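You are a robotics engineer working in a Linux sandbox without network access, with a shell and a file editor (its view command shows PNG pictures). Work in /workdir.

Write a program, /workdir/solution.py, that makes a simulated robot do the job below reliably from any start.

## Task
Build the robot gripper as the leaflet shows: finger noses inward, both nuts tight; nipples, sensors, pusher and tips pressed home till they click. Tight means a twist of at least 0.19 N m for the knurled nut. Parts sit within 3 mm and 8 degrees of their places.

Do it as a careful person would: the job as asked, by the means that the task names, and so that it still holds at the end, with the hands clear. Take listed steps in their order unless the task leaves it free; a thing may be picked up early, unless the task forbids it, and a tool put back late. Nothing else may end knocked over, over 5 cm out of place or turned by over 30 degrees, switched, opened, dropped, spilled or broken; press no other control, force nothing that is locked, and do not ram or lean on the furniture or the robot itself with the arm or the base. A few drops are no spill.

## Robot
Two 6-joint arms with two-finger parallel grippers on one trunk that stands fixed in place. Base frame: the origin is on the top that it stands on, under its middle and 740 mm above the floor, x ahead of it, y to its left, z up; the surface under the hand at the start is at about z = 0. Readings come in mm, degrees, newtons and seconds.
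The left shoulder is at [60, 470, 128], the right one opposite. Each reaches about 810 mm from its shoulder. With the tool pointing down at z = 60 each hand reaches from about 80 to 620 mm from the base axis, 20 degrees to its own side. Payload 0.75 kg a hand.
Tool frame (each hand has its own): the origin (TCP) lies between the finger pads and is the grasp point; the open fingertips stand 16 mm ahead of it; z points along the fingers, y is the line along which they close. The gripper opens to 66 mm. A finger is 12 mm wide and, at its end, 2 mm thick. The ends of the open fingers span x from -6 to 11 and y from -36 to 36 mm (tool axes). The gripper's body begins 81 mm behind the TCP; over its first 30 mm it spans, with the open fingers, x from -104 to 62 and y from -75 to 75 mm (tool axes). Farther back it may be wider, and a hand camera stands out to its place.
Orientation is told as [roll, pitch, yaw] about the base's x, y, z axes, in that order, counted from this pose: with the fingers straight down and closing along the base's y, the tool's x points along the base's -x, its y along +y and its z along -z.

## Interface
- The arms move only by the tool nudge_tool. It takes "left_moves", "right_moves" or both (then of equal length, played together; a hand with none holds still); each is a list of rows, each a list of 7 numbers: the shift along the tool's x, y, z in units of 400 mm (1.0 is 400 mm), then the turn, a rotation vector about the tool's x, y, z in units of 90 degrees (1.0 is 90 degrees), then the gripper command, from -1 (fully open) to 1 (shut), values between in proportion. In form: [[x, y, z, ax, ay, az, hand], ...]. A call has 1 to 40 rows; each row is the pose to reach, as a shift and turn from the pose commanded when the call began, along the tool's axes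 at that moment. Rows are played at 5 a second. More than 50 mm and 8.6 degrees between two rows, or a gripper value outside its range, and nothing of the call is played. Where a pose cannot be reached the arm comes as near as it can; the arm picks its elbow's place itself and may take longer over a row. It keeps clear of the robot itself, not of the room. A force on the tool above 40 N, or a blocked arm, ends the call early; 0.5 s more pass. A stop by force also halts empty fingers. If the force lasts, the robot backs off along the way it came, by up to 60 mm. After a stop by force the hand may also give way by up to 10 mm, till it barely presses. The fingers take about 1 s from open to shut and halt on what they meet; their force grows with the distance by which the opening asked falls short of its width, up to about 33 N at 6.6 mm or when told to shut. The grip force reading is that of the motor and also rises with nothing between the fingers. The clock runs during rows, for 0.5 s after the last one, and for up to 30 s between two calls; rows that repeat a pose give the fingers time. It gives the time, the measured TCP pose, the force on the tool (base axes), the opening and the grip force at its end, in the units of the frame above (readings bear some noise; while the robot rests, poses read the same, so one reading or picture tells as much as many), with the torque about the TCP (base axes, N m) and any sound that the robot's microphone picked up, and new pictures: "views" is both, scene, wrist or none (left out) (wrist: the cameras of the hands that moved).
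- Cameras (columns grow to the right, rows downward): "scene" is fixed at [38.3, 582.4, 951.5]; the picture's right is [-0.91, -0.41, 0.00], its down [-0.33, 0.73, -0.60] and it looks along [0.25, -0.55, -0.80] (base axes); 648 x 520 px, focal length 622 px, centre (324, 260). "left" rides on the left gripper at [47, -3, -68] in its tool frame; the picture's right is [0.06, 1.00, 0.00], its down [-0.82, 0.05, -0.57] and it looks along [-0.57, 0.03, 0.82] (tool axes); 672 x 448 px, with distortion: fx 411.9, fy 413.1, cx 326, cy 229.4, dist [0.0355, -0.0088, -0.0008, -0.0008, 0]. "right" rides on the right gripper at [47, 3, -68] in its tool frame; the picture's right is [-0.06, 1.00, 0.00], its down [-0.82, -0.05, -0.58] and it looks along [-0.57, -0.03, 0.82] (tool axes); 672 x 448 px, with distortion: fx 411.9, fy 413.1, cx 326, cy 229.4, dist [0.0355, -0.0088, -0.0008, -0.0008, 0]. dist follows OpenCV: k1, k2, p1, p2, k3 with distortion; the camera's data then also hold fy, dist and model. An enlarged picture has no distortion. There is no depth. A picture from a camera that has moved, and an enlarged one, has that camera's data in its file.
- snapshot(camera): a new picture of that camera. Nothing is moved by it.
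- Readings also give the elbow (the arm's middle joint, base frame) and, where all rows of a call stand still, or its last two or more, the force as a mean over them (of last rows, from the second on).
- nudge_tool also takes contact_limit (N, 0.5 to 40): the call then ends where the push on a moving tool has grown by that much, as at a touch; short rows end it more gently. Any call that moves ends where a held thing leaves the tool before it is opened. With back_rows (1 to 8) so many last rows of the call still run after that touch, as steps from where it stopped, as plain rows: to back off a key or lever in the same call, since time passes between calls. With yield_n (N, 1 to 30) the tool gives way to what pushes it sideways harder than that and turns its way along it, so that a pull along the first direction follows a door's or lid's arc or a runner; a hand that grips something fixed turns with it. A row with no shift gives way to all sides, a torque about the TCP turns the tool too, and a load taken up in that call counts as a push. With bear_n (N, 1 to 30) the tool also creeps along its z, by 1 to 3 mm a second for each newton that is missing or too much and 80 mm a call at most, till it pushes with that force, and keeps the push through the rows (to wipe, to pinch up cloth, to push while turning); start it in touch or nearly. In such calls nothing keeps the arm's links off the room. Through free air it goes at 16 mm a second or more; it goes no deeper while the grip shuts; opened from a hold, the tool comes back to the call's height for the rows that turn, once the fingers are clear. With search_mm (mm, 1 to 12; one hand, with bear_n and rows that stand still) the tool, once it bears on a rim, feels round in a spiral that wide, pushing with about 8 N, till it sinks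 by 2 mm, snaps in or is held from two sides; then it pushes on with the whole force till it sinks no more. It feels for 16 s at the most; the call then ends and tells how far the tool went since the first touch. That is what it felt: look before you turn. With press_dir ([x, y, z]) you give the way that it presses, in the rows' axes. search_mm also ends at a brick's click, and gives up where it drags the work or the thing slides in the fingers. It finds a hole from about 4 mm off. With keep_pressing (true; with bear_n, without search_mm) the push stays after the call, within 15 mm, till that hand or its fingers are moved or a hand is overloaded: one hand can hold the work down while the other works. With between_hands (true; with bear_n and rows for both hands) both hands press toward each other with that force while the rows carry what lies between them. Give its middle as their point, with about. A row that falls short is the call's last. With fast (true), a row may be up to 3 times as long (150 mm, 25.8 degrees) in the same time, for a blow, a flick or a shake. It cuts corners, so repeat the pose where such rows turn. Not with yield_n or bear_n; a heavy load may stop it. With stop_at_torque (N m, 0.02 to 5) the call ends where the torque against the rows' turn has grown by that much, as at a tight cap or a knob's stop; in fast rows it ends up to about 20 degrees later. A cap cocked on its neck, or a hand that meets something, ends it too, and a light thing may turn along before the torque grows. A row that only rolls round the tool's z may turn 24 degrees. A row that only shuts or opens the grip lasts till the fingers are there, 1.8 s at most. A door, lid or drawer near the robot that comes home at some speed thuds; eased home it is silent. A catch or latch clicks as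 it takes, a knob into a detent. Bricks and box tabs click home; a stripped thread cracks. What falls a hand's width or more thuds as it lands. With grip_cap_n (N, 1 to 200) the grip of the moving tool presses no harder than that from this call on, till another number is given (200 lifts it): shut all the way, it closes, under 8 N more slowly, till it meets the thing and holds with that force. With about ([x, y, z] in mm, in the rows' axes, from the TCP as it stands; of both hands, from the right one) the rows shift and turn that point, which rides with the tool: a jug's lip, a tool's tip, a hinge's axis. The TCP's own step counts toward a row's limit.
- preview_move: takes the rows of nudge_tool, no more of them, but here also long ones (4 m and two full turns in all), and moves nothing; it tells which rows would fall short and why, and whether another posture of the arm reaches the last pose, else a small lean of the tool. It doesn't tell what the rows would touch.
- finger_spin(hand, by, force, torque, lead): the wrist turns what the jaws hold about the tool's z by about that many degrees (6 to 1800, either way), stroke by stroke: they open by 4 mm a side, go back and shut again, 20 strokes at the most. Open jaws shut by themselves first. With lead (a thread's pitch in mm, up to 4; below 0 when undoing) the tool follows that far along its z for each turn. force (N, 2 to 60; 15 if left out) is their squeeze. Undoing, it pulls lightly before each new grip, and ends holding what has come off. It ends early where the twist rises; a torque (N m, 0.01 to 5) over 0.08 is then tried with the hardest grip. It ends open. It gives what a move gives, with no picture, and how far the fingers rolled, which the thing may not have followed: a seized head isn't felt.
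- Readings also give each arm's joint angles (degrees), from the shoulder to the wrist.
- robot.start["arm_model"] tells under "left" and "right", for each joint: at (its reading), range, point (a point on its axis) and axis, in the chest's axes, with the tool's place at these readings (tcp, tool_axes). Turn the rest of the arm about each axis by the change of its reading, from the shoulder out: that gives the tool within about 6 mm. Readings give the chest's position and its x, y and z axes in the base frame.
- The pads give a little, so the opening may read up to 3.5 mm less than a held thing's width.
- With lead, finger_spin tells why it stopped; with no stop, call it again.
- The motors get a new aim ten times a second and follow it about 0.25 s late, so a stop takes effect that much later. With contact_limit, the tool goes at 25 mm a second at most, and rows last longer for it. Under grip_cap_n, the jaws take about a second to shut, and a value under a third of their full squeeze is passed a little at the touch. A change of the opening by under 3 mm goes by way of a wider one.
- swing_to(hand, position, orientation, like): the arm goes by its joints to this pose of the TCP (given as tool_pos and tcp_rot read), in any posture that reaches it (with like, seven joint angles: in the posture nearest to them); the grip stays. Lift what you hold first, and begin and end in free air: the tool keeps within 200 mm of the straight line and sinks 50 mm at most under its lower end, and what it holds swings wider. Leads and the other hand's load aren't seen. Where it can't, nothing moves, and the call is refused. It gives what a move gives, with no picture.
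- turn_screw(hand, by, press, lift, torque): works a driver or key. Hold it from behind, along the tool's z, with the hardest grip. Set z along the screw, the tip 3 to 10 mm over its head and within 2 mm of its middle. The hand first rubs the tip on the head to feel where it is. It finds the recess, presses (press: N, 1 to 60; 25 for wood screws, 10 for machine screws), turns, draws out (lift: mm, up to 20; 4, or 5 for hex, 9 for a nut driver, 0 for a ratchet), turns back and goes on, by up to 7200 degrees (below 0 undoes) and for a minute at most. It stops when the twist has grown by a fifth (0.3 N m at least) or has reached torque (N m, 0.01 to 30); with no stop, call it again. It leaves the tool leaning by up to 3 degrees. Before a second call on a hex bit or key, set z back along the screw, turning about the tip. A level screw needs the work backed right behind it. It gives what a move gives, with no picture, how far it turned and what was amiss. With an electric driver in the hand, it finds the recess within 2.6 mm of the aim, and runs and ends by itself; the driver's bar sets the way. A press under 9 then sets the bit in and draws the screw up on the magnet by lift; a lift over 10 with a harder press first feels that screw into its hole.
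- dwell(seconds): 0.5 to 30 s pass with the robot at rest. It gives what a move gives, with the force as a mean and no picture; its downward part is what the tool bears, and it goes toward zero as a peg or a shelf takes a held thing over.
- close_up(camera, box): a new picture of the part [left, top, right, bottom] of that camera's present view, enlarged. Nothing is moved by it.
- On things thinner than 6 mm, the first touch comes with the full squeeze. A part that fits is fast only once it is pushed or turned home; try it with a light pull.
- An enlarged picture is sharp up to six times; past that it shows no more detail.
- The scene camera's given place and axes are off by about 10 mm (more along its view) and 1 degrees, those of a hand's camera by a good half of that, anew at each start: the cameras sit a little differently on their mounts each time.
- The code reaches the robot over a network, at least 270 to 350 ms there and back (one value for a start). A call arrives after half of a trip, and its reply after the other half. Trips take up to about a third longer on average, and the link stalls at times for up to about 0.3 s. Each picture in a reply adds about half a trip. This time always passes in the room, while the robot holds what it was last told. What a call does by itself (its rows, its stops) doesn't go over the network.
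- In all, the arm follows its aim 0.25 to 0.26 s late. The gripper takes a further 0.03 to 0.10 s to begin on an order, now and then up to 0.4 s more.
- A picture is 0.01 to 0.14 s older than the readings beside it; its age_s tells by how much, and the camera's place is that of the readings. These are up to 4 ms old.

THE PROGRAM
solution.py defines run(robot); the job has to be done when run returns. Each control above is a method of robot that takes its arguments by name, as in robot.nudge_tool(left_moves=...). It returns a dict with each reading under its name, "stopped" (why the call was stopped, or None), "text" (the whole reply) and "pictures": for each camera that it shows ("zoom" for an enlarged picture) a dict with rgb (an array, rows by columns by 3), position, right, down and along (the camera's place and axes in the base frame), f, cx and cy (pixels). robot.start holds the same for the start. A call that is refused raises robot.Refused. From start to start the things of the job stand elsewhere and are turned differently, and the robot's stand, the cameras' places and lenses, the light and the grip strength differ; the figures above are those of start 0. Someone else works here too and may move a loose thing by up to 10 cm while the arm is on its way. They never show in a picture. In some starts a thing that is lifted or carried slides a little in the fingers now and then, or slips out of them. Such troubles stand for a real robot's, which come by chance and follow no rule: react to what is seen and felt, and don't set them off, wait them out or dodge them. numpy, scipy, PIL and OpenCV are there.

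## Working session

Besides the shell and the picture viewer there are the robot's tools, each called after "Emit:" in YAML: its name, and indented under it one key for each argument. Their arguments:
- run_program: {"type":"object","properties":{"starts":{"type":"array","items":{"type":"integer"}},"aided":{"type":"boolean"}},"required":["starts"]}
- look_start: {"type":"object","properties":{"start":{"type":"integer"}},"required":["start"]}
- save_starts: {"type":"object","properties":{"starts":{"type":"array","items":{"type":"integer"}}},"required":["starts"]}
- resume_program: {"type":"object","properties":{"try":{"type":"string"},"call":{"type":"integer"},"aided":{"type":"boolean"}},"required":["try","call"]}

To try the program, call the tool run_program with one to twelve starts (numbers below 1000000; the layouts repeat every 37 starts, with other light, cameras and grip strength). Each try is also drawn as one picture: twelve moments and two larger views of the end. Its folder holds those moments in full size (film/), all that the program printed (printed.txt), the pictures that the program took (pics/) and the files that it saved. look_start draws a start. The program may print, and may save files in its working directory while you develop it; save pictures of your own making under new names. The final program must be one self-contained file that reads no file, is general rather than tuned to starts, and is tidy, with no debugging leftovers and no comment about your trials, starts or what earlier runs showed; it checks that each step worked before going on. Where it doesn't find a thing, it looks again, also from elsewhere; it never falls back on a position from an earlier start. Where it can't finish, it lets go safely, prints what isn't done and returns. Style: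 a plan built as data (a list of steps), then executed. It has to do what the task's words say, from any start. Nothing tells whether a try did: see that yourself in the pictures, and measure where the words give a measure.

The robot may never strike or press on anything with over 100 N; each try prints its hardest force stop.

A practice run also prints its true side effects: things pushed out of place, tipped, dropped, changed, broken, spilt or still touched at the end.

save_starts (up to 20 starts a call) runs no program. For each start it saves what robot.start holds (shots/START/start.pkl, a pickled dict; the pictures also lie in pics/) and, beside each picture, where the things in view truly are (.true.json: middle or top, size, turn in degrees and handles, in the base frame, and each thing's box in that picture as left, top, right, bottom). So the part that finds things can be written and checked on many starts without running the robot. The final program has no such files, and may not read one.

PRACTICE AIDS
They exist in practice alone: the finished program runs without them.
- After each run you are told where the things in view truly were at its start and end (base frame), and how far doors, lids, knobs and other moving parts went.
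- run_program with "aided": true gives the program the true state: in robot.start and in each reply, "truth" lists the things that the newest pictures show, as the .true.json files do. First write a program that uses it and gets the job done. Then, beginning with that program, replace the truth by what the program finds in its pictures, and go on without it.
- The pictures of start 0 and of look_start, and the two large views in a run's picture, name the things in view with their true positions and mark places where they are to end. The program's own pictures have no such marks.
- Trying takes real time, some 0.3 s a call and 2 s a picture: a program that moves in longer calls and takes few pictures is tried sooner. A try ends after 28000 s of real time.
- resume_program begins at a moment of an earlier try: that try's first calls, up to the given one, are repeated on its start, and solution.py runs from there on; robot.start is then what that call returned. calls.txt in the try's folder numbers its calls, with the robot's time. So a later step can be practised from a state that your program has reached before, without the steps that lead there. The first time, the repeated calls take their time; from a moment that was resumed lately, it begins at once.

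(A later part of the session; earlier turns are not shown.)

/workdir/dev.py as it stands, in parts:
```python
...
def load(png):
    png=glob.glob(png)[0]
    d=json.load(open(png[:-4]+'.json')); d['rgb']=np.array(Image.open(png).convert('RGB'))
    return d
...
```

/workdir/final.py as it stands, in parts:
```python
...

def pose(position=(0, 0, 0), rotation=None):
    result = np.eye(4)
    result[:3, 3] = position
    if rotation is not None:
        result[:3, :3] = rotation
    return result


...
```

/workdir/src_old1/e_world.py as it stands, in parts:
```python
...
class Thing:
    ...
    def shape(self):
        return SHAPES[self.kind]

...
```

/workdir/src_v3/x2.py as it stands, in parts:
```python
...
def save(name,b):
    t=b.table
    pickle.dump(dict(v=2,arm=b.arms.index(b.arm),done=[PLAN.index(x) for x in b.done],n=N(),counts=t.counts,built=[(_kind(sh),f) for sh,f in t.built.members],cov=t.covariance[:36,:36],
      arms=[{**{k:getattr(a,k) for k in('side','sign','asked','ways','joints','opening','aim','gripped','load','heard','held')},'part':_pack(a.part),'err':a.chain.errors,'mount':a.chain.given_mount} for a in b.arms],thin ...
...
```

Emit:
run_program:
  starts: [1200,1300,1400,1500,1600,1700,1800,1900,2000,2100]

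```text
start 1200: the program ran to its end; ended at 1947 s after 1017 calls; force stops 0; side effects: none; picture: runs/081_start1200/film.png
truly, at the start (base frame, mm): gripper flange middle [255.0, 161.0, 37.0], turned 111.0 degrees; dowel pin middle [422.0, -250.0, 15.0], turned 99.0 degrees; dowel pin middle [112.0, 2.0, 15.0], turned 40.0 degrees; orange cushion ring middle [458.0, -129.0, 5.0], turned 138.0 degrees; yellow housing middle [447.0, 98.0, 12.0], turned -86.0 degrees; piston middle [378.0, 20.0, 24.0], turned -145.0 degrees; blue guide plate middle [280.0, 437.0, 7.0], turned -124.0 degrees; jaw slide middle [327.0, -196.0, 18.0], turned -154.0 degrees; jaw slide middle [145.0, -149.0, 18.0], turned 133.0 degrees; black cover plate middle [411.0, 372.0, 5.0], turned 87.0 degrees; gripper finger middle [438.0, -76.0, 24.0], turned -152.0 degrees; gripper finger middle [536.0, -160.0, 24.0], turned 85.0 degrees; brass hose nipple middle [250.0, -334.0, 17.0], turned 124.0 degrees; brass hose nipple middle [323.0, -6.0, 17.0], turned -81.0 degrees; green sensor middle [246.0, -245.0, 18.0], turned 0.0 degrees; green sensor middle [403.0, -28.0, 18.0], turned 126.0 degrees
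truly, at the end (base frame, mm): gripper flange middle [254.0, 163.0, 37.0], turned 111.0 degrees; jaw slide middle [246.0, 124.0, 60.0], turned 111.0 degrees; black cover plate middle [234.0, 156.0, 56.0], turned 111.0 degrees; gripper finger middle [245.0, 129.0, 86.0], turned 111.0 degrees; gripper finger middle [224.0, 183.0, 86.0], turned -69.0 degrees; brass hose nipple middle [277.0, 194.0, 21.0], turned 171.0 degrees; green sensor middle [307.0, 115.0, 22.0], turned 120.0 degrees; knurled nut middle [260.0, 86.0, 70.0], turned 145.0 degrees; white pusher middle [234.0, 154.0, 72.0], turned -29.0 degrees; red finger tip middle [242.0, 136.0, 112.0], turned -99.0 degrees; red finger tip middle [227.0, 176.0, 112.0], turned -118.0 degrees; pin holder middle [290.0, -95.0, 8.0], turned -90.0 degrees
mount sensor: the sensor hangs askew
mount nipple: the nipple hangs askew
tighten nut: twist of 0.32 N m
tighten nut: twist of 0.34 N m
The gripper is built.

start 1300: the program ran to its end; ended at 1544 s after 837 calls; force stops 0; side effects: none; picture: runs/081_start1300/film.png
truly, at the start (base frame, mm): gripper flange middle [195.0, 63.0, 37.0], turned 137.0 degrees; dowel pin middle [412.0, -204.0, 15.0], turned 148.0 degrees; dowel pin middle [367.0, 124.0, 15.0], turned -136.0 degrees; orange cushion ring middle [352.0, -282.0, 5.0], turned 155.0 degrees; yellow housing middle [21.0, 262.0, 12.0], turned 154.0 degrees; piston middle [400.0, -118.0, 24.0], turned -25.0 degrees; blue guide plate middle [237.0, 270.0, 7.0], turned -104.0 degrees; jaw slide middle [409.0, -266.0, 18.0], turned -61.0 degrees; jaw slide middle [300.0, -259.0, 18.0], turned -68.0 degrees; black cover plate middle [397.0, 380.0, 5.0], turned -75.0 degrees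; gripper finger middle [143.0, -87.0, 24.0], turned -139.0 degrees; gripper finger middle [372.0, -10.0, 24.0], turned -58.0 degrees; brass hose nipple middle [429.0, -345.0, 17.0], turned -19.0 degrees; brass hose nipple middle [167.0, -359.0, 17.0], turned -22.0 degrees; green sensor middle [127.0, -270.0, 18.0], turned -140.0 degrees; green sensor middle [358.0, 50.0, 18.0], turned 93.0 degrees
truly, at the end (base frame, mm): gripper flange middle [192.0, 58.0, 37.0], turned 131.0 degrees; yellow housing middle [176.0, 42.0, 26.0], turned 131.0 degrees; blue guide plate middle [175.0, 43.0, 45.0], turned -49.0 degrees; jaw slide middle [154.0, 69.0, 60.0], turned -49.0 degrees; black cover plate middle [176.0, 44.0, 56.0], turned -49.0 degrees; gripper finger middle [194.0, 22.0, 86.0], turned 130.0 degrees; gripper finger middle [157.0, 65.0, 86.0], turned -48.0 degrees; brass hose nipple middle [203.0, 95.0, 21.0], turned -49.0 degrees; brass hose nipple middle [230.0, 63.0, 21.0], turned -169.0 degrees; green sensor middle [175.0, 126.0, 22.0], turned 153.0 degrees; green sensor middle [258.0, 31.0, 22.0], turned 57.0 degrees; knurled nut middle [127.0, 99.0, 70.0], turned 161.0 degrees; knurled nut middle [224.0, -12.0, 70.0], turned -45.0 degrees; white pusher middle [176.0, 43.0, 72.0], turned 16.0 degrees; red finger tip middle [162.0, 60.0, 112.0], turned 25.0 degrees; red finger tip middle [189.0, 28.0, 112.0], turned -6.0 degrees
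tighten nut: twist of 0.33 N m
tighten nut: twist of 0.35 N m
The gripper is built.

start 1400: the program ran to its end; ended at 1674 s after 845 calls; force stops 0; side effects: none; picture: runs/081_start1400/film.png
truly, at the start (base frame, mm): gripper flange middle [357.0, 35.0, 37.0], turned -90.0 degrees; dowel pin middle [486.0, -414.0, 15.0], turned -11.0 degrees; orange cushion ring middle [504.0, -168.0, 5.0], turned 28.0 degrees; yellow housing middle [230.0, 185.0, 12.0], turned 83.0 degrees; piston middle [494.0, -349.0, 24.0], turned 129.0 degrees; blue guide plate middle [390.0, 307.0, 7.0], turned 95.0 degrees; jaw slide middle [152.0, -298.0, 18.0], turned -171.0 degrees; jaw slide middle [423.0, -135.0, 18.0], turned 91.0 degrees; black cover plate middle [480.0, 207.0, 5.0], turned 79.0 degrees; gripper finger middle [519.0, -61.0, 24.0], turned 27.0 degrees; gripper finger middle [138.0, -359.0, 24.0], turned 50.0 degrees; brass hose nipple middle [59.0, -143.0, 17.0], turned -36.0 degrees; brass hose nipple middle [191.0, -427.0, 17.0], turned 32.0 degrees; green sensor middle [419.0, -460.0, 18.0], turned 49.0 degrees; green sensor middle [199.0, -84.0, 18.0], turned 116.0 degrees; knurled nut middle [295.0, -94.0, 9.0], turned -122.0 degrees
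truly, at the end (base frame, mm): gripper flange middle [352.0, 33.0, 37.0], turned -92.0 degrees; yellow housing middle [374.0, 33.0, 26.0], turned 88.0 degrees; blue guide plate middle [373.0, 33.0, 45.0], turned -92.0 degrees; jaw slide middle [372.0, 0.0, 60.0], turned 88.0 degrees; black cover plate middle [373.0, 33.0, 56.0], turned -92.0 degrees; gripper finger middle [374.0, 62.0, 86.0], turned -92.0 degrees; gripper finger middle [372.0, 4.0, 86.0], turned 87.0 degrees; brass hose nipple middle [320.0, 55.0, 21.0], turned -152.0 degrees; brass hose nipple middle [319.0, 13.0, 21.0], turned 88.0 degrees; green sensor middle [318.0, -29.0, 22.0], turned 82.0 degrees; green sensor middle [322.0, 97.0, 22.0], turned 140.0 degrees; knurled nut middle [376.0, 107.0, 70.0], turned -150.0 degrees; knurled nut middle [371.0, -41.0, 70.0], turned 19.0 degrees; white pusher middle [374.0, 33.0, 72.0], turned -6.0 degrees; red finger tip middle [373.0, 12.0, 112.0], turned 157.0 degrees; red finger tip middle [374.0, 54.0, 112.0], turned 109.0 degrees
tighten nut: twist of 0.34 N m
tighten nut: twist of 0.31 N m
The gripper is built.

start 1500: the program ran to its end; ended at 1987 s after 1040 calls; force stops 0; side effects: none; picture: runs/081_start1500/film.png
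truly, at the start (base frame, mm): gripper flange middle [364.0, 112.0, 37.0], turned -92.0 degrees; dowel pin middle [326.0, -169.0, 15.0], turned 116.0 degrees; orange cushion ring middle [194.0, -274.0, 5.0], turned -70.0 degrees; yellow housing middle [152.0, 198.0, 12.0], turned -60.0 degrees; piston middle [428.0, -136.0, 24.0], turned -106.0 degrees; blue guide plate middle [292.0, 334.0, 7.0], turned 110.0 degrees; jaw slide middle [492.0, 169.0, 18.0], turned 39.0 degrees; jaw slide middle [134.0, -164.0, 18.0], turned -44.0 degrees; black cover plate middle [445.0, 431.0, 5.0], turned 104.0 degrees; gripper finger middle [505.0, -237.0, 24.0], turned -165.0 degrees; gripper finger middle [211.0, 61.0, 24.0], turned -156.0 degrees; brass hose nipple middle [155.0, 26.0, 17.0], turned 144.0 degrees; brass hose nipple middle [270.0, -204.0, 17.0], turned -148.0 degrees; green sensor middle [358.0, -316.0, 18.0], turned 20.0 degrees; green sensor middle [477.0, -79.0, 18.0], turned 125.0 degrees; knurled nut middle [479.0, -38.0, 9.0], turned -75.0 degrees
truly, at the end (base frame, mm): gripper flange middle [358.0, 116.0, 37.0], turned -94.0 degrees; yellow housing middle [380.0, 115.0, 26.0], turned -94.0 degrees; blue guide plate middle [380.0, 115.0, 45.0], turned 86.0 degrees; jaw slide middle [377.0, 81.0, 60.0], turned 86.0 degrees; black cover plate middle [379.0, 115.0, 56.0], turned 86.0 degrees; gripper finger middle [378.0, 86.0, 86.0], turned 86.0 degrees; gripper finger middle [381.0, 144.0, 86.0], turned -94.0 degrees; brass hose nipple middle [324.0, 97.0, 21.0], turned -96.0 degrees; brass hose nipple middle [327.0, 139.0, 21.0], turned -95.0 degrees; green sensor middle [322.0, 56.0, 22.0], turned -45.0 degrees; green sensor middle [330.0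, 181.0, 22.0], turned 176.0 degrees; knurled nut middle [385.0, 188.0, 70.0], turned -38.0 degrees; knurled nut middle [375.0, 41.0, 70.0], turned -127.0 degrees; white pusher middle [379.0, 115.0, 72.0], turned -3.0 degrees; red finger tip middle [380.0, 137.0, 112.0], turned 53.0 degrees; red finger tip middle [379.0, 93.0, 112.0], turned 170.0 degrees
mount nipple: the nipple is not where it was
tighten nut: twist of 0.30 N m
tighten nut: twist of 0.31 N m
The gripper is built.

start 1600: the program ran to its end; ended at 1482 s after 745 calls; force stops 0; side effects: none; picture: runs/081_start1600/film.png
truly, at the start (base frame, mm): gripper flange middle [246.0, 50.0, 37.0], turned -2.0 degrees; dowel pin middle [477.0, -157.0, 15.0], turned 27.0 degrees; dowel pin middle [321.0, -203.0, 15.0], turned 49.0 degrees; orange cushion ring middle [121.0, -249.0, 5.0], turned -57.0 degrees; yellow housing middle [216.0, 361.0, 12.0], turned -118.0 degrees; piston middle [491.0, -291.0, 24.0], turned 111.0 degrees; blue guide plate middle [378.0, 212.0, 7.0], turned 5.0 degrees; jaw slide middle [325.0, -81.0, 18.0], turned -132.0 degrees; jaw slide middle [248.0, -314.0, 18.0], turned -2.0 degrees; black cover plate middle [429.0, 365.0, 5.0], turned 89.0 degrees; gripper finger middle [533.0, -202.0, 24.0], turned -159.0 degrees; gripper finger middle [441.0, 64.0, 24.0], turned -151.0 degrees; brass hose nipple middle [551.0, -321.0, 17.0], turned 18.0 degrees; brass hose nipple middle [168.0, -53.0, 17.0], turned 76.0 degrees; green sensor middle [530.0, -245.0, 18.0], turned -88.0 degrees; green sensor middle [443.0, -171.0, 18.0], turned 177.0 degrees
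truly, at the end (base frame, mm): gripper flange middle [243.0, 53.0, 37.0], turned -3.0 degrees; yellow housing middle [244.0, 76.0, 26.0], turned -3.0 degrees; blue guide plate middle [244.0, 75.0, 45.0], turned -3.0 degrees; jaw slide middle [210.0, 77.0, 60.0], turned 177.0 degrees; jaw slide middle [277.0, 73.0, 60.0], turned -3.0 degrees; black cover plate middle [245.0, 76.0, 56.0], turned 177.0 degrees; gripper finger middle [273.0, 74.0, 86.0], turned 177.0 degrees; gripper finger middle [215.0, 77.0, 86.0], turned -3.0 degrees; brass hose nipple middle [263.0, 20.0, 21.0], turned 118.0 degrees; brass hose nipple middle [221.0, 22.0, 21.0], turned 57.0 degrees; green sensor middle [305.0, 18.0, 22.0], turned -128.0 degrees; green sensor middle [179.0, 25.0, 22.0], turned -146.0 degrees; knurled nut middle [171.0, 79.0, 70.0], turned 155.0 degrees; knurled nut middle [318.0, 71.0, 70.0], turned -88.0 degrees; white pusher middle [244.0, 76.0, 72.0], turned 10.0 degrees; red finger tip middle [266.0, 74.0, 112.0], turned 144.0 degrees
mount ring: the fingers missed the ring
tighten nut: twist of 0.37 N m
tighten nut: twist of 0.32 N m
The gripper is built.

start 1700: the program ran to its end; ended at 1600 s after 845 calls; force stops 0; side effects: none; picture: runs/081_start1700/film.png
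truly, at the start (base frame, mm): gripper flange middle [380.0, -106.0, 37.0], turned 8.0 degrees; dowel pin middle [79.0, -153.0, 15.0], turned 103.0 degrees; dowel pin middle [412.0, -369.0, 15.0], turned 131.0 degrees; orange cushion ring middle [486.0, -414.0, 5.0], turned -120.0 degrees; yellow housing middle [72.0, 219.0, 12.0], turned -155.0 degrees; piston middle [367.0, -220.0, 24.0], turned 1.0 degrees; blue guide plate middle [296.0, 150.0, 7.0], turned -104.0 degrees; jaw slide middle [314.0, -388.0, 18.0], turned -56.0 degrees; jaw slide middle [226.0, 8.0, 18.0], turned 161.0 degrees; black cover plate middle [420.0, 98.0, 5.0], turned -65.0 degrees; gripper finger middle [207.0, -91.0, 24.0], turned -39.0 degrees; gripper finger middle [143.0, -154.0, 24.0], turned 104.0 degrees; brass hose nipple middle [259.0, -506.0, 17.0], turned -29.0 degrees; brass hose nipple middle [181.0, -385.0, 17.0], turned 51.0 degrees; green sensor middle [140.0, -67.0, 18.0], turned -85.0 degrees; green sensor middle [392.0, -458.0, 18.0], turned 62.0 degrees
truly, at the end (base frame, mm): gripper flange middle [371.0, -118.0, 37.0], turned 4.0 degrees; yellow housing middle [369.0, -97.0, 26.0], turned -176.0 degrees; blue guide plate middle [369.0, -97.0, 45.0], turned -176.0 degrees; black cover plate middle [369.0, -97.0, 56.0], turned -176.0 degrees; gripper finger middle [341.0, -100.0, 86.0], turned 4.0 degrees; gripper finger middle [396.0, -96.0, 86.0], turned -176.0 degrees; knurled nut middle [295.0, -102.0, 70.0], turned -178.0 degrees; knurled nut middle [443.0, -91.0, 70.0], turned 64.0 degrees; white pusher middle [369.0, -98.0, 72.0], turned -18.0 degrees; red finger tip middle [348.0, -99.0, 112.0], turned -28.0 degrees; red finger tip middle [389.0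, -96.0, 112.0], turned 18.0 degrees; pin holder middle [240.0, -295.0, 8.0], turned -90.0 degrees
tighten nut: twist of 0.39 N m
tighten nut: twist of 0.35 N m
The gripper is built.

start 1800: the program ran to its end; ended at 1524 s after 780 calls; force stops 0; side effects: none; picture: runs/081_start1800/film.png
truly, at the start (base frame, mm): gripper flange middle [392.0, 5.0, 37.0], turned -11.0 degrees; dowel pin middle [137.0, -348.0, 15.0], turned 36.0 degrees; dowel pin middle [410.0, -278.0, 15.0], turned 63.0 degrees; orange cushion ring middle [369.0, -119.0, 5.0], turned -32.0 degrees; yellow housing middle [109.0, 253.0, 12.0], turned 106.0 degrees; piston middle [411.0, -197.0, 24.0], turned 84.0 degrees; blue guide plate middle [302.0, 317.0, 7.0], turned -109.0 degrees; jaw slide middle [310.0, -280.0, 18.0], turned -79.0 degrees; jaw slide middle [169.0, 71.0, 18.0], turned 106.0 degrees; black cover plate middle [417.0, 362.0, 5.0], turned -92.0 degrees; gripper finger middle [85.0, -144.0, 24.0], turned -102.0 degrees; gripper finger middle [441.0, 167.0, 24.0], turned 88.0 degrees; brass hose nipple middle [513.0, -189.0, 17.0], turned 139.0 degrees; brass hose nipple middle [361.0, -321.0, 17.0], turned -75.0 degrees; green sensor middle [365.0, 102.0, 18.0], turned -113.0 degrees; green sensor middle [218.0, 191.0, 18.0], turned 142.0 degrees
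truly, at the end (base frame, mm): gripper flange middle [364.0, 39.0, 37.0], turned 9.0 degrees; yellow housing middle [360.0, 61.0, 26.0], turned -171.0 degrees; blue guide plate middle [360.0, 60.0, 45.0], turned 9.0 degrees; black cover plate middle [360.0, 60.0, 56.0], turned 9.0 degrees; gripper finger middle [388.0, 65.0, 86.0], turned -172.0 degrees; gripper finger middle [332.0, 55.0, 86.0], turned 9.0 degrees; brass hose nipple middle [348.0, 4.0, 21.0], turned 129.0 degrees; brass hose nipple middle [389.0, 10.0, 21.0], turned -39.0 degrees; green sensor middle [306.0, -2.0, 22.0], turned -103.0 degrees; green sensor middle [431.0, 17.0, 22.0], turned -85.0 degrees; knurled nut middle [433.0, 72.0, 70.0], turned 77.0 degrees; knurled nut middle [287.0, 49.0, 70.0], turned -114.0 degrees; white pusher middle [361.0, 61.0, 72.0], turned 116.0 degrees; red finger tip middle [381.0, 64.0, 112.0], turned -139.0 degrees; red finger tip middle [339.0, 56.0, 112.0], turned 98.0 degrees; pin holder middle [290.0, -145.0, 8.0], turned -90.0 degrees
tighten nut: twist of 0.34 N m
tighten nut: twist of 0.34 N m
The gripper is built.

start 1900: the program ran to its end; ended at 1923 s after 1002 calls; force stops 0; side effects: none; picture: runs/081_start1900/film.png
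truly, at the start (base frame, mm): gripper flange middle [303.0, 87.0, 37.0], turned -101.0 degrees; dowel pin middle [132.0, 115.0, 15.0], turned -56.0 degrees; dowel pin middle [434.0, -179.0, 15.0], turned -89.0 degrees; orange cushion ring middle [242.0, -47.0, 5.0], turned 36.0 degrees; yellow housing middle [273.0, 342.0, 12.0], turned -94.0 degrees; piston middle [327.0, -92.0, 24.0], turned 158.0 degrees; blue guide plate middle [100.0, 231.0, 7.0], turned -76.0 degrees; jaw slide middle [412.0, 41.0, 18.0], turned 134.0 degrees; black cover plate middle [399.0, 278.0, 5.0], turned -138.0 degrees; gripper finger middle [488.0, -212.0, 24.0], turned 85.0 degrees; gripper finger middle [359.0, -249.0, 24.0], turned -85.0 degrees; brass hose nipple middle [137.0, -127.0, 17.0], turned 143.0 degrees; brass hose nipple middle [244.0, -372.0, 17.0], turned 75.0 degrees; green sensor middle [127.0, 62.0, 18.0], turned -161.0 degrees; green sensor middle [454.0, -313.0, 18.0], turned -8.0 degrees; knurled nut middle [400.0, -102.0, 9.0], turned -39.0 degrees
truly, at the end (base frame, mm): gripper flange middle [299.0, 86.0, 37.0], turned -102.0 degrees; yellow housing middle [320.0, 82.0, 26.0], turned -102.0 degrees; blue guide plate middle [320.0, 81.0, 45.0], turned -102.0 degrees; jaw slide middle [313.0, 48.0, 60.0], turned 78.0 degrees; black cover plate middle [320.0, 81.0, 56.0], turned 78.0 degrees; gripper finger middle [314.0, 52.0, 86.0], turned 78.0 degrees; gripper finger middle [326.0, 110.0, 86.0], turned -102.0 degrees; brass hose nipple middle [272.0, 113.0, 21.0], turned -162.0 degrees; brass hose nipple middle [263.0, 72.0, 21.0], turned 79.0 degrees; green sensor middle [280.0, 154.0, 22.0], turned -130.0 degrees; green sensor middle [255.0,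 31.0, 22.0], turned -87.0 degrees; knurled nut middle [335.0, 154.0, 70.0], turned -25.0 degrees; knurled nut middle [305.0, 9.0, 70.0], turned -177.0 degrees; white pusher middle [321.0, 81.0, 72.0], turned -47.0 degrees; red finger tip middle [324.0, 103.0, 113.0], turned -179.0 degrees; red finger tip middle [315.0, 60.0, 113.0], turned 13.0 degrees
mount guide: the guide is not where it was
tighten nut: twist of 0.32 N m
mount nut: the part slipped out of the fingers
tighten nut: twist of 0.32 N m
The gripper is built.

start 2000: the program ran to its end; ended at 1910 s after 923 calls; force stops 0; side effects: none; picture: runs/081_start2000/film.png
truly, at the start (base frame, mm): gripper flange middle [345.0, 143.0, 37.0], turned -68.0 degrees; dowel pin middle [207.0, -48.0, 15.0], turned 113.0 degrees; dowel pin middle [166.0, -52.0, 15.0], turned -163.0 degrees; orange cushion ring middle [184.0, 67.0, 5.0], turned -164.0 degrees; yellow housing middle [182.0, 335.0, 12.0], turned -116.0 degrees; piston middle [433.0, -169.0, 24.0], turned -47.0 degrees; blue guide plate middle [321.0, 453.0, 7.0], turned -88.0 degrees; jaw slide middle [321.0, -279.0, 18.0], turned 90.0 degrees; jaw slide middle [143.0, -4.0, 18.0], turned -87.0 degrees; black cover plate middle [508.0, 439.0, 5.0], turned 130.0 degrees; gripper finger middle [512.0, 226.0, 24.0], turned 3.0 degrees; gripper finger middle [529.0, -235.0, 24.0], turned 104.0 degrees; brass hose nipple middle [124.0, -242.0, 17.0], turned -147.0 degrees; brass hose nipple middle [512.0, -112.0, 17.0], turned 137.0 degrees; green sensor middle [412.0, -79.0, 18.0], turned -174.0 degrees; green sensor middle [402.0, -26.0, 18.0], turned 34.0 degrees
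truly, at the end (base frame, mm): gripper flange middle [341.0, 149.0, 37.0], turned -68.0 degrees; yellow housing middle [361.0, 157.0, 26.0], turned -68.0 degrees; blue guide plate middle [362.0, 157.0, 45.0], turned -68.0 degrees; black cover plate middle [362.0, 157.0, 56.0], turned 112.0 degrees; gripper finger middle [351.0, 182.0, 86.0], turned -69.0 degrees; gripper finger middle [372.0, 130.0, 86.0], turned 112.0 degrees; brass hose nipple middle [304.0, 156.0, 21.0], turned -69.0 degrees; brass hose nipple middle [319.0, 117.0, 21.0], turned -69.0 degrees; green sensor middle [335.0, 78.0, 22.0], turned -123.0 degrees; green sensor middle [288.0, 195.0, 22.0], turned 101.0 degrees; knurled nut middle [334.0, 226.0, 70.0], turned 61.0 degrees; knurled nut middle [389.0, 88.0, 70.0], turned 79.0 degrees; white pusher middle [362.0, 156.0, 72.0], turned 83.0 degrees; red finger tip middle [370.0, 137.0, 112.0], turned 29.0 degrees; red finger tip middle [353.0, 176.0, 112.0], turned 104.0 degrees; pin holder middle [290.0, -95.0, 8.0], turned -90.0 degrees
mount nipple: the nipple is not where it was
tighten nut: twist of 0.34 N m
tighten nut: twist of 0.34 N m
The gripper is built.

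start 2100: the program ran to its end; ended at 1368 s after 686 calls; force stops 0; side effects: none; picture: runs/081_start2100/film.png
truly, at the start (base frame, mm): gripper flange middle [315.0, 15.0, 37.0], turned 174.0 degrees; dowel pin middle [384.0, 106.0, 15.0], turned -25.0 degrees; dowel pin middle [521.0, -404.0, 15.0], turned 114.0 degrees; orange cushion ring middle [566.0, -344.0, 5.0], turned -70.0 degrees; yellow housing middle [164.0, 193.0, 12.0], turned -139.0 degrees; piston middle [204.0, -382.0, 24.0], turned -135.0 degrees; blue guide plate middle [321.0, 269.0, 7.0], turned -75.0 degrees; jaw slide middle [474.0, 203.0, 18.0], turned 22.0 degrees; jaw slide middle [462.0, -300.0, 18.0], turned -62.0 degrees; black cover plate middle [552.0, 277.0, 5.0], turned 8.0 degrees; gripper finger middle [341.0, -371.0, 24.0], turned -36.0 degrees; gripper finger middle [495.0, -187.0, 24.0], turned 156.0 degrees; brass hose nipple middle [402.0, -189.0, 17.0], turned 105.0 degrees; brass hose nipple middle [452.0, -53.0, 17.0], turned 53.0 degrees; green sensor middle [81.0, -64.0, 18.0], turned 60.0 degrees; green sensor middle [186.0, -21.0, 18.0], turned 76.0 degrees
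truly, at the end (base frame, mm): gripper flange middle [305.0, -1.0, 37.0], turned 168.0 degrees; yellow housing middle [300.0, -22.0, 26.0], turned 168.0 degrees; piston middle [301.0, -23.0, 48.0], turned -100.0 degrees; blue guide plate middle [300.0, -23.0, 45.0], turned 168.0 degrees; jaw slide middle [332.0, -29.0, 60.0], turned -12.0 degrees; jaw slide middle [267.0, -16.0, 60.0], turned -12.0 degrees; black cover plate middle [301.0, -23.0, 56.0], turned -12.0 degrees; gripper finger middle [271.0, -17.0, 86.0], turned -14.0 degrees; gripper finger middle [328.0, -27.0, 86.0], turned 168.0 degrees; brass hose nipple middle [291.0, 35.0, 21.0], turned 169.0 degrees; brass hose nipple middle [332.0, 26.0, 21.0], turned 109.0 degrees; green sensor middle [250.0, 43.0, 22.0], turned 29.0 degrees; green sensor middle [373.0, 18.0, 22.0], turned 46.0 degrees; knurled nut middle [228.0, -8.0, 70.0], turned 21.0 degrees; knurled nut middle [373.0, -37.0, 70.0], turned -45.0 degrees; white pusher middle [301.0, -23.0, 72.0], turned 56.0 degrees
tighten nut: twist of 0.34 N m
tighten nut: twist of 0.33 N m
The gripper is built.
```

```bash
cd /workdir && ls runs/081_start1200 runs/081_start1200/film && for s in 1200 1300 1400 1500 1600 1700 1800 1900 2000 2100; do echo "== $s"; cat runs/081_start$s/printed.txt | tail -8; ls runs/081_start$s/pics | wc -l; done; cat upics.py | head -40; tail -5 runs/081_start1200/calls.txt
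```

```text
runs/081_start1200:
calls.txt
film
film.png
pics
printed.txt
solution.py

runs/081_start1200/film:
00_0s.png
01_47s.png
02_110s.png
03_194s.png
04_302s.png
05_464s.png
06_704s.png
07_916s.png
08_1129s.png
09_1321s.png
10_1625s.png
11_1947s.png
== 1200
mount sensor: the sensor hangs askew
mount nipple: the nipple hangs askew
tighten nut: twist of 0.32 N m
tighten nut: twist of 0.34 N m
The gripper is built.
478
== 1300
tighten nut: twist of 0.33 N m
tighten nut: twist of 0.35 N m
The gripper is built.
366
== 1400
tighten nut: twist of 0.34 N m
tighten nut: twist of 0.31 N m
The gripper is built.
402
== 1500
mount nipple: the nipple is not where it was
tighten nut: twist of 0.30 N m
tighten nut: twist of 0.31 N m
The gripper is built.
474
== 1600
mount ring: the fingers missed the ring
tighten nut: twist of 0.37 N m
tighten nut: twist of 0.32 N m
The gripper is built.
370
== 1700
tighten nut: twist of 0.39 N m
tighten nut: twist of 0.35 N m
The gripper is built.
388
== 1800
tighten nut: twist of 0.34 N m
tighten nut: twist of 0.34 N m
The gripper is built.
396
== 1900
mount guide: the guide is not where it was
tighten nut: twist of 0.32 N m
mount nut: the part slipped out of the fingers
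tighten nut: twist of 0.32 N m
The gripper is built.
436
== 2000
mount nipple: the nipple is not where it was
tighten nut: twist of 0.34 N m
tighten nut: twist of 0.34 N m
The gripper is built.
450
== 2100
tighten nut: twist of 0.34 N m
tighten nut: twist of 0.33 N m
The gripper is built.
350
from dev import *
d=sys.argv[1];lo,hi=int(sys.argv[2]),int(sys.argv[3]);ims=[]
for f in sorted(glob.glob(f'runs/{d}/pics/*.png'),key=lambda f:int(os.path.basename(f).split('_')[0])):
    n=int(os.path.basename(f).split('_')[0])
    if lo<=n<=hi:
        im=np.array(Image.open(f).convert('RGB'));cv2.putText(im,str(n),(5,440),0,1,(255,255,0),2);ims.append(im)
cols=2 if len(ims)<=4 else 3 if len(ims)<=9 else 4 if len(ims)<=16 else 5
mont(ims[:30],'/tmp/a.png',cols,float(sys.argv[4]) if len(sys.argv)>4 else min(0.8,2.3/cols))
1013 1938.5 s nudge_tool
1014 1939.8 s nudge_tool
1015 1941.7 s nudge_tool
1016 1945.0 s nudge_tool
1017 1947.2 s swing_to
```

View /workdir/runs/081_start1200/film.png

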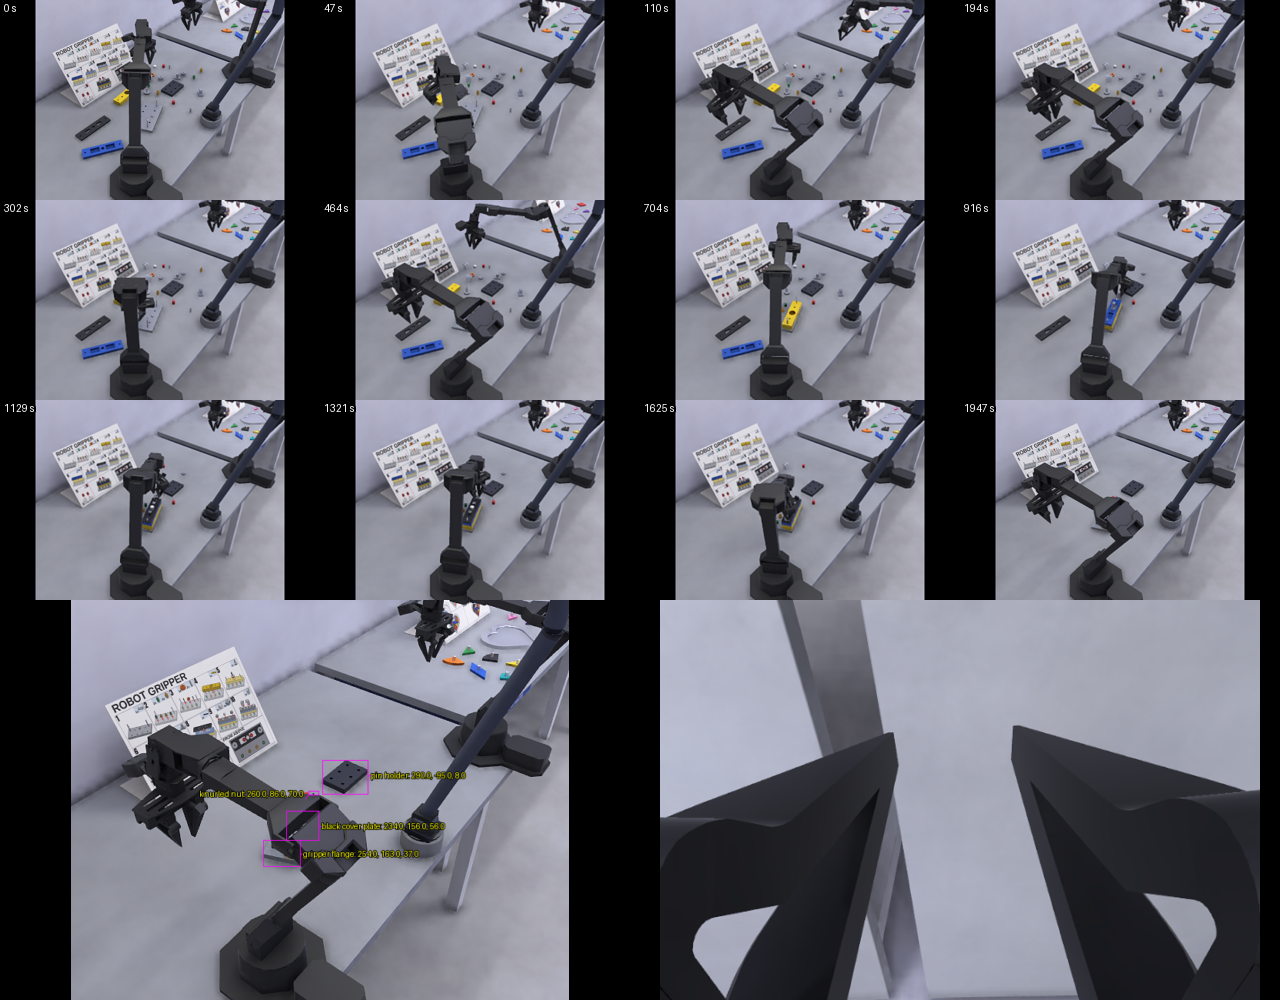

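```bash
cd /workdir && cat > /tmp/endcrop.py <<'E'
import glob,json,os,numpy as np,cv2
from PIL import Image
C={1200:(234,156),1300:(176,44),1400:(373,33),1500:(379,115),1600:(245,76),1700:(369,-97),1800:(360,60),1900:(320,81),2000:(362,157),2100:(301,-23)}
ims=[]
for s,(x,y) in C.items():
    d=f'runs/081_start{s}'
    js=sorted(glob.glob(d+'/pics/*scene*.json'))
    j=json.load(open(js[0]))
    im=np.array(Image.open(sorted(glob.glob(d+'/film/11_*.png'))[0]).convert('RGB'))
    p=np.array([x,y,50.])-np.array(j['position'])
    z=p@np.array(j['along']);u=j['cx']+j['f']*(p@np.array(j['right']))/z;v=j['cy']+j['f']*(p@np.array(j['down']))/z
    k=im.shape[1]/(2*j['cx']);u*=k;v*=k;r=int(70*k)
    c=cv2.getRectSubPix(im,(2*r,2*r),(float(u),float(v)))
    c=cv2.resize(c,(400,400),interpolation=cv2.INTER_CUBIC);cv2.putText(c,str(s),(5,25),0,.8,(255,0,255),2);ims.append(c)
    print(s,im.shape,[os.path.basename(f) for f in sorted(glob.glob(d+'/pics/*.png'),key=lambda f:int(os.path.basename(f).split('_')[0]))[-8:]])
ims+=[np.zeros_like(ims[0])]*2
Image.fromarray(np.vstack([np.hstack(ims[i:i+4]) for i in (0,4,8)])).save('/tmp/end081.png')
E
python3 /tmp/endcrop.py
```

```text
1200 (400, 640, 3) ['1048_right.png', '1051_right.png', '1056_right.png', '1061_left.png', '1065_left.png', '1068_left.png', '1069_left.png', '1079_left.png']
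1300 (400, 640, 3) ['866_right.png', '875_right.png', '878_right.png', '882_right.png', '885_right.png', '886_right.png', '892_right.png', '895_right.png']
1400 (400, 640, 3) ['873_left.png', '877_right.png', '881_right.png', '884_right.png', '885_right.png', '893_right.png', '894_right.png', '903_right.png']
1500 (400, 640, 3) ['1074_right.png', '1077_right.png', '1082_right.png', '1087_left.png', '1091_left.png', '1094_left.png', '1095_left.png', '1103_left.png']
1600 (400, 640, 3) ['772_right.png', '779_right.png', '782_right.png', '785_right.png', '789_right.png', '792_right.png', '793_right.png', '801_right.png']
1700 (400, 640, 3) ['873_right.png', '880_right.png', '883_right.png', '886_right.png', '890_right.png', '893_right.png', '894_right.png', '902_right.png']
1800 (400, 640, 3) ['802_right.png', '811_right.png', '819_left.png', '823_left.png', '826_left.png', '827_left.png', '834_left.png', '837_left.png']
1900 (400, 640, 3) ['1037_left.png', '1041_right.png', '1045_right.png', '1048_right.png', '1049_right.png', '1055_right.png', '1056_right.png', '1063_right.png']
2000 (400, 640, 3) ['960_right.png', '965_right.png', '969_left.png', '973_left.png', '976_left.png', '977_left.png', '983_left.png', '986_left.png']
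2100 (400, 640, 3) ['714_right.png', '721_right.png', '724_right.png', '728_right.png', '731_right.png', '732_right.png', '738_right.png', '741_right.png']
```

View /tmp/end081.png

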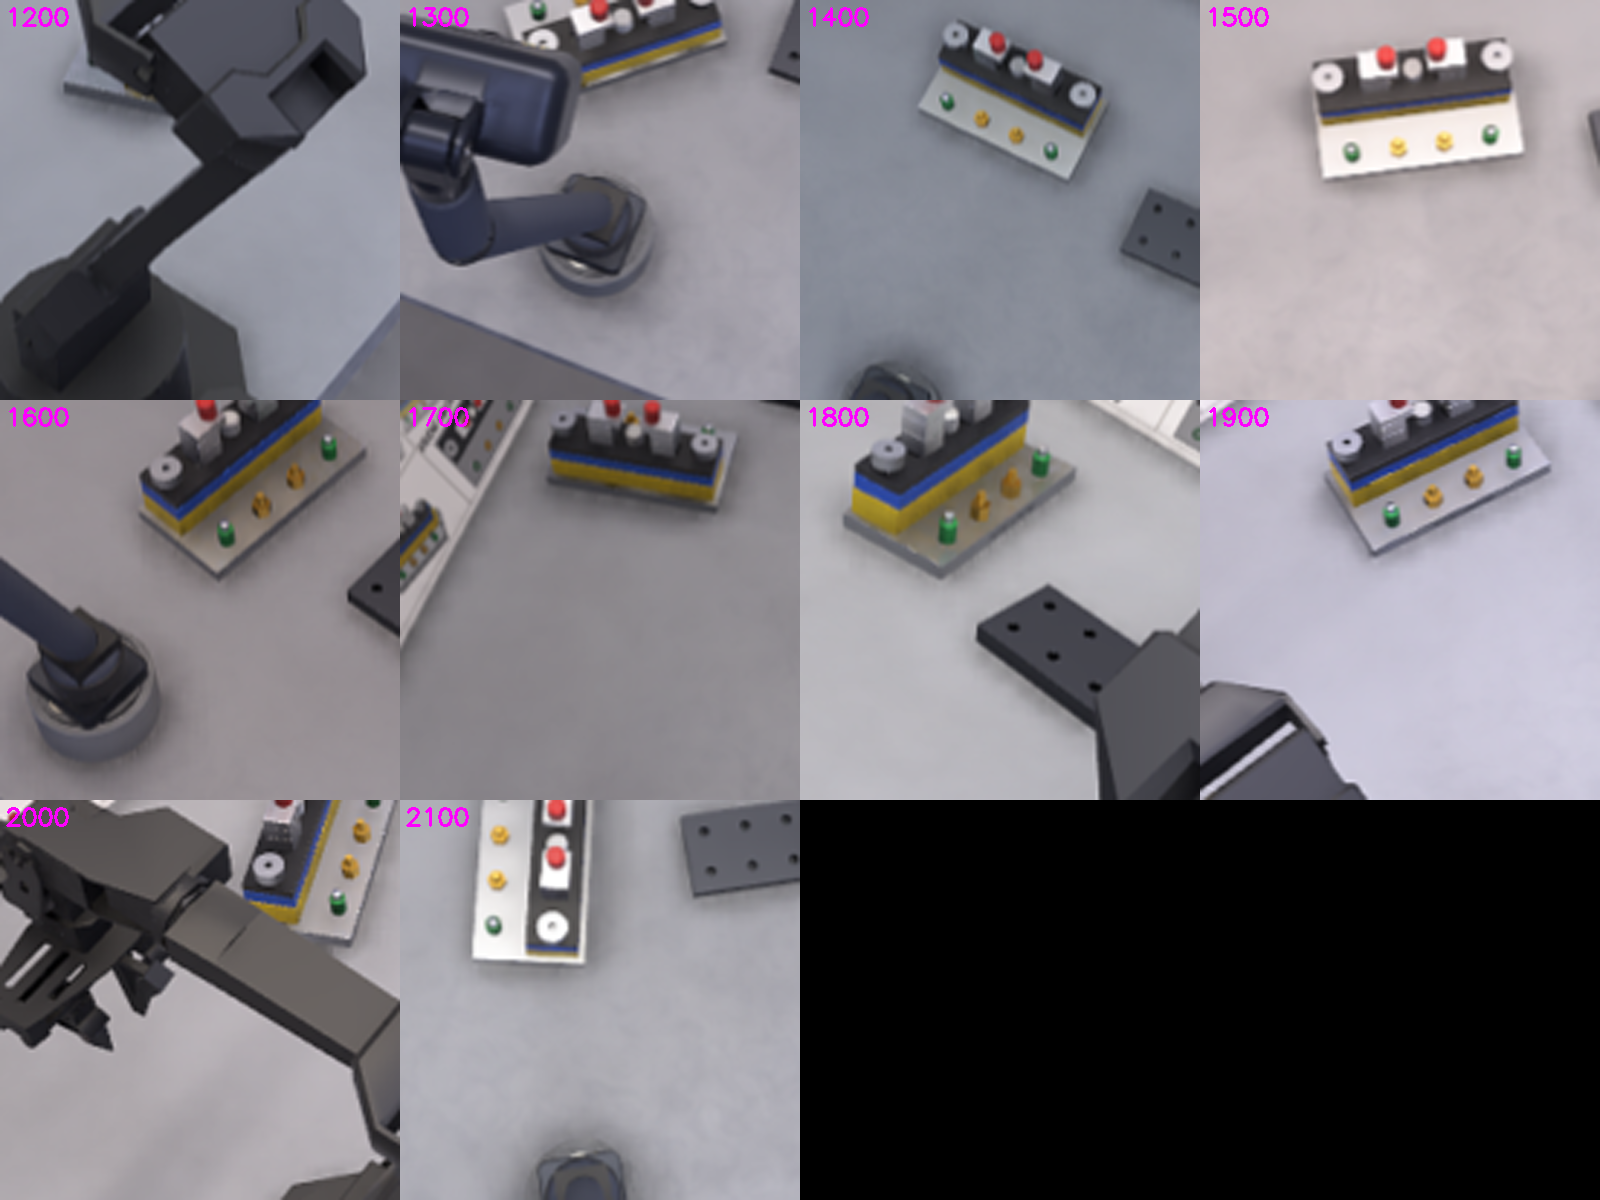

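```bash
cd /workdir && sed -i "s|k=im.shape\[1\]/(2\*j\['cx'\]);u\*=k;v\*=k;r=int(70\*k)|k=im.shape[0]/(2*j['cy']);u=im.shape[1]/2+(u-j['cx'])*k;v*=k;r=int(85*k)|" /tmp/endcrop.py && python3 /tmp/endcrop.py >/dev/null
cat > /tmp/last.py <<'E'
import glob,os,numpy as np,cv2
from PIL import Image
ims=[]
for s in (1200,1300,1400,1500,1600,1700,1800,1900,2000,2100):
    fs=sorted(glob.glob(f'runs/081_start{s}/pics/*.png'),key=lambda f:int(os.path.basename(f).split('_')[0]))
    for f in fs[-1:]:
        im=np.array(Image.open(f).convert('RGB'));cv2.putText(im,f'{s} {os.path.basename(f)}',(5,440),0,1,(255,255,0),2);ims.append(cv2.resize(im,None,fx=.7,fy=.7))
ims+=[np.zeros_like(ims[0])]*2
Image.fromarray(np.vstack([np.hstack(ims[i:i+3]) for i in (0,3,6,9)])).save('/tmp/last081.png')
E
python3 /tmp/last.py; python3 upics.py 081_start1200 960 1079
```

```text
(no output)
```

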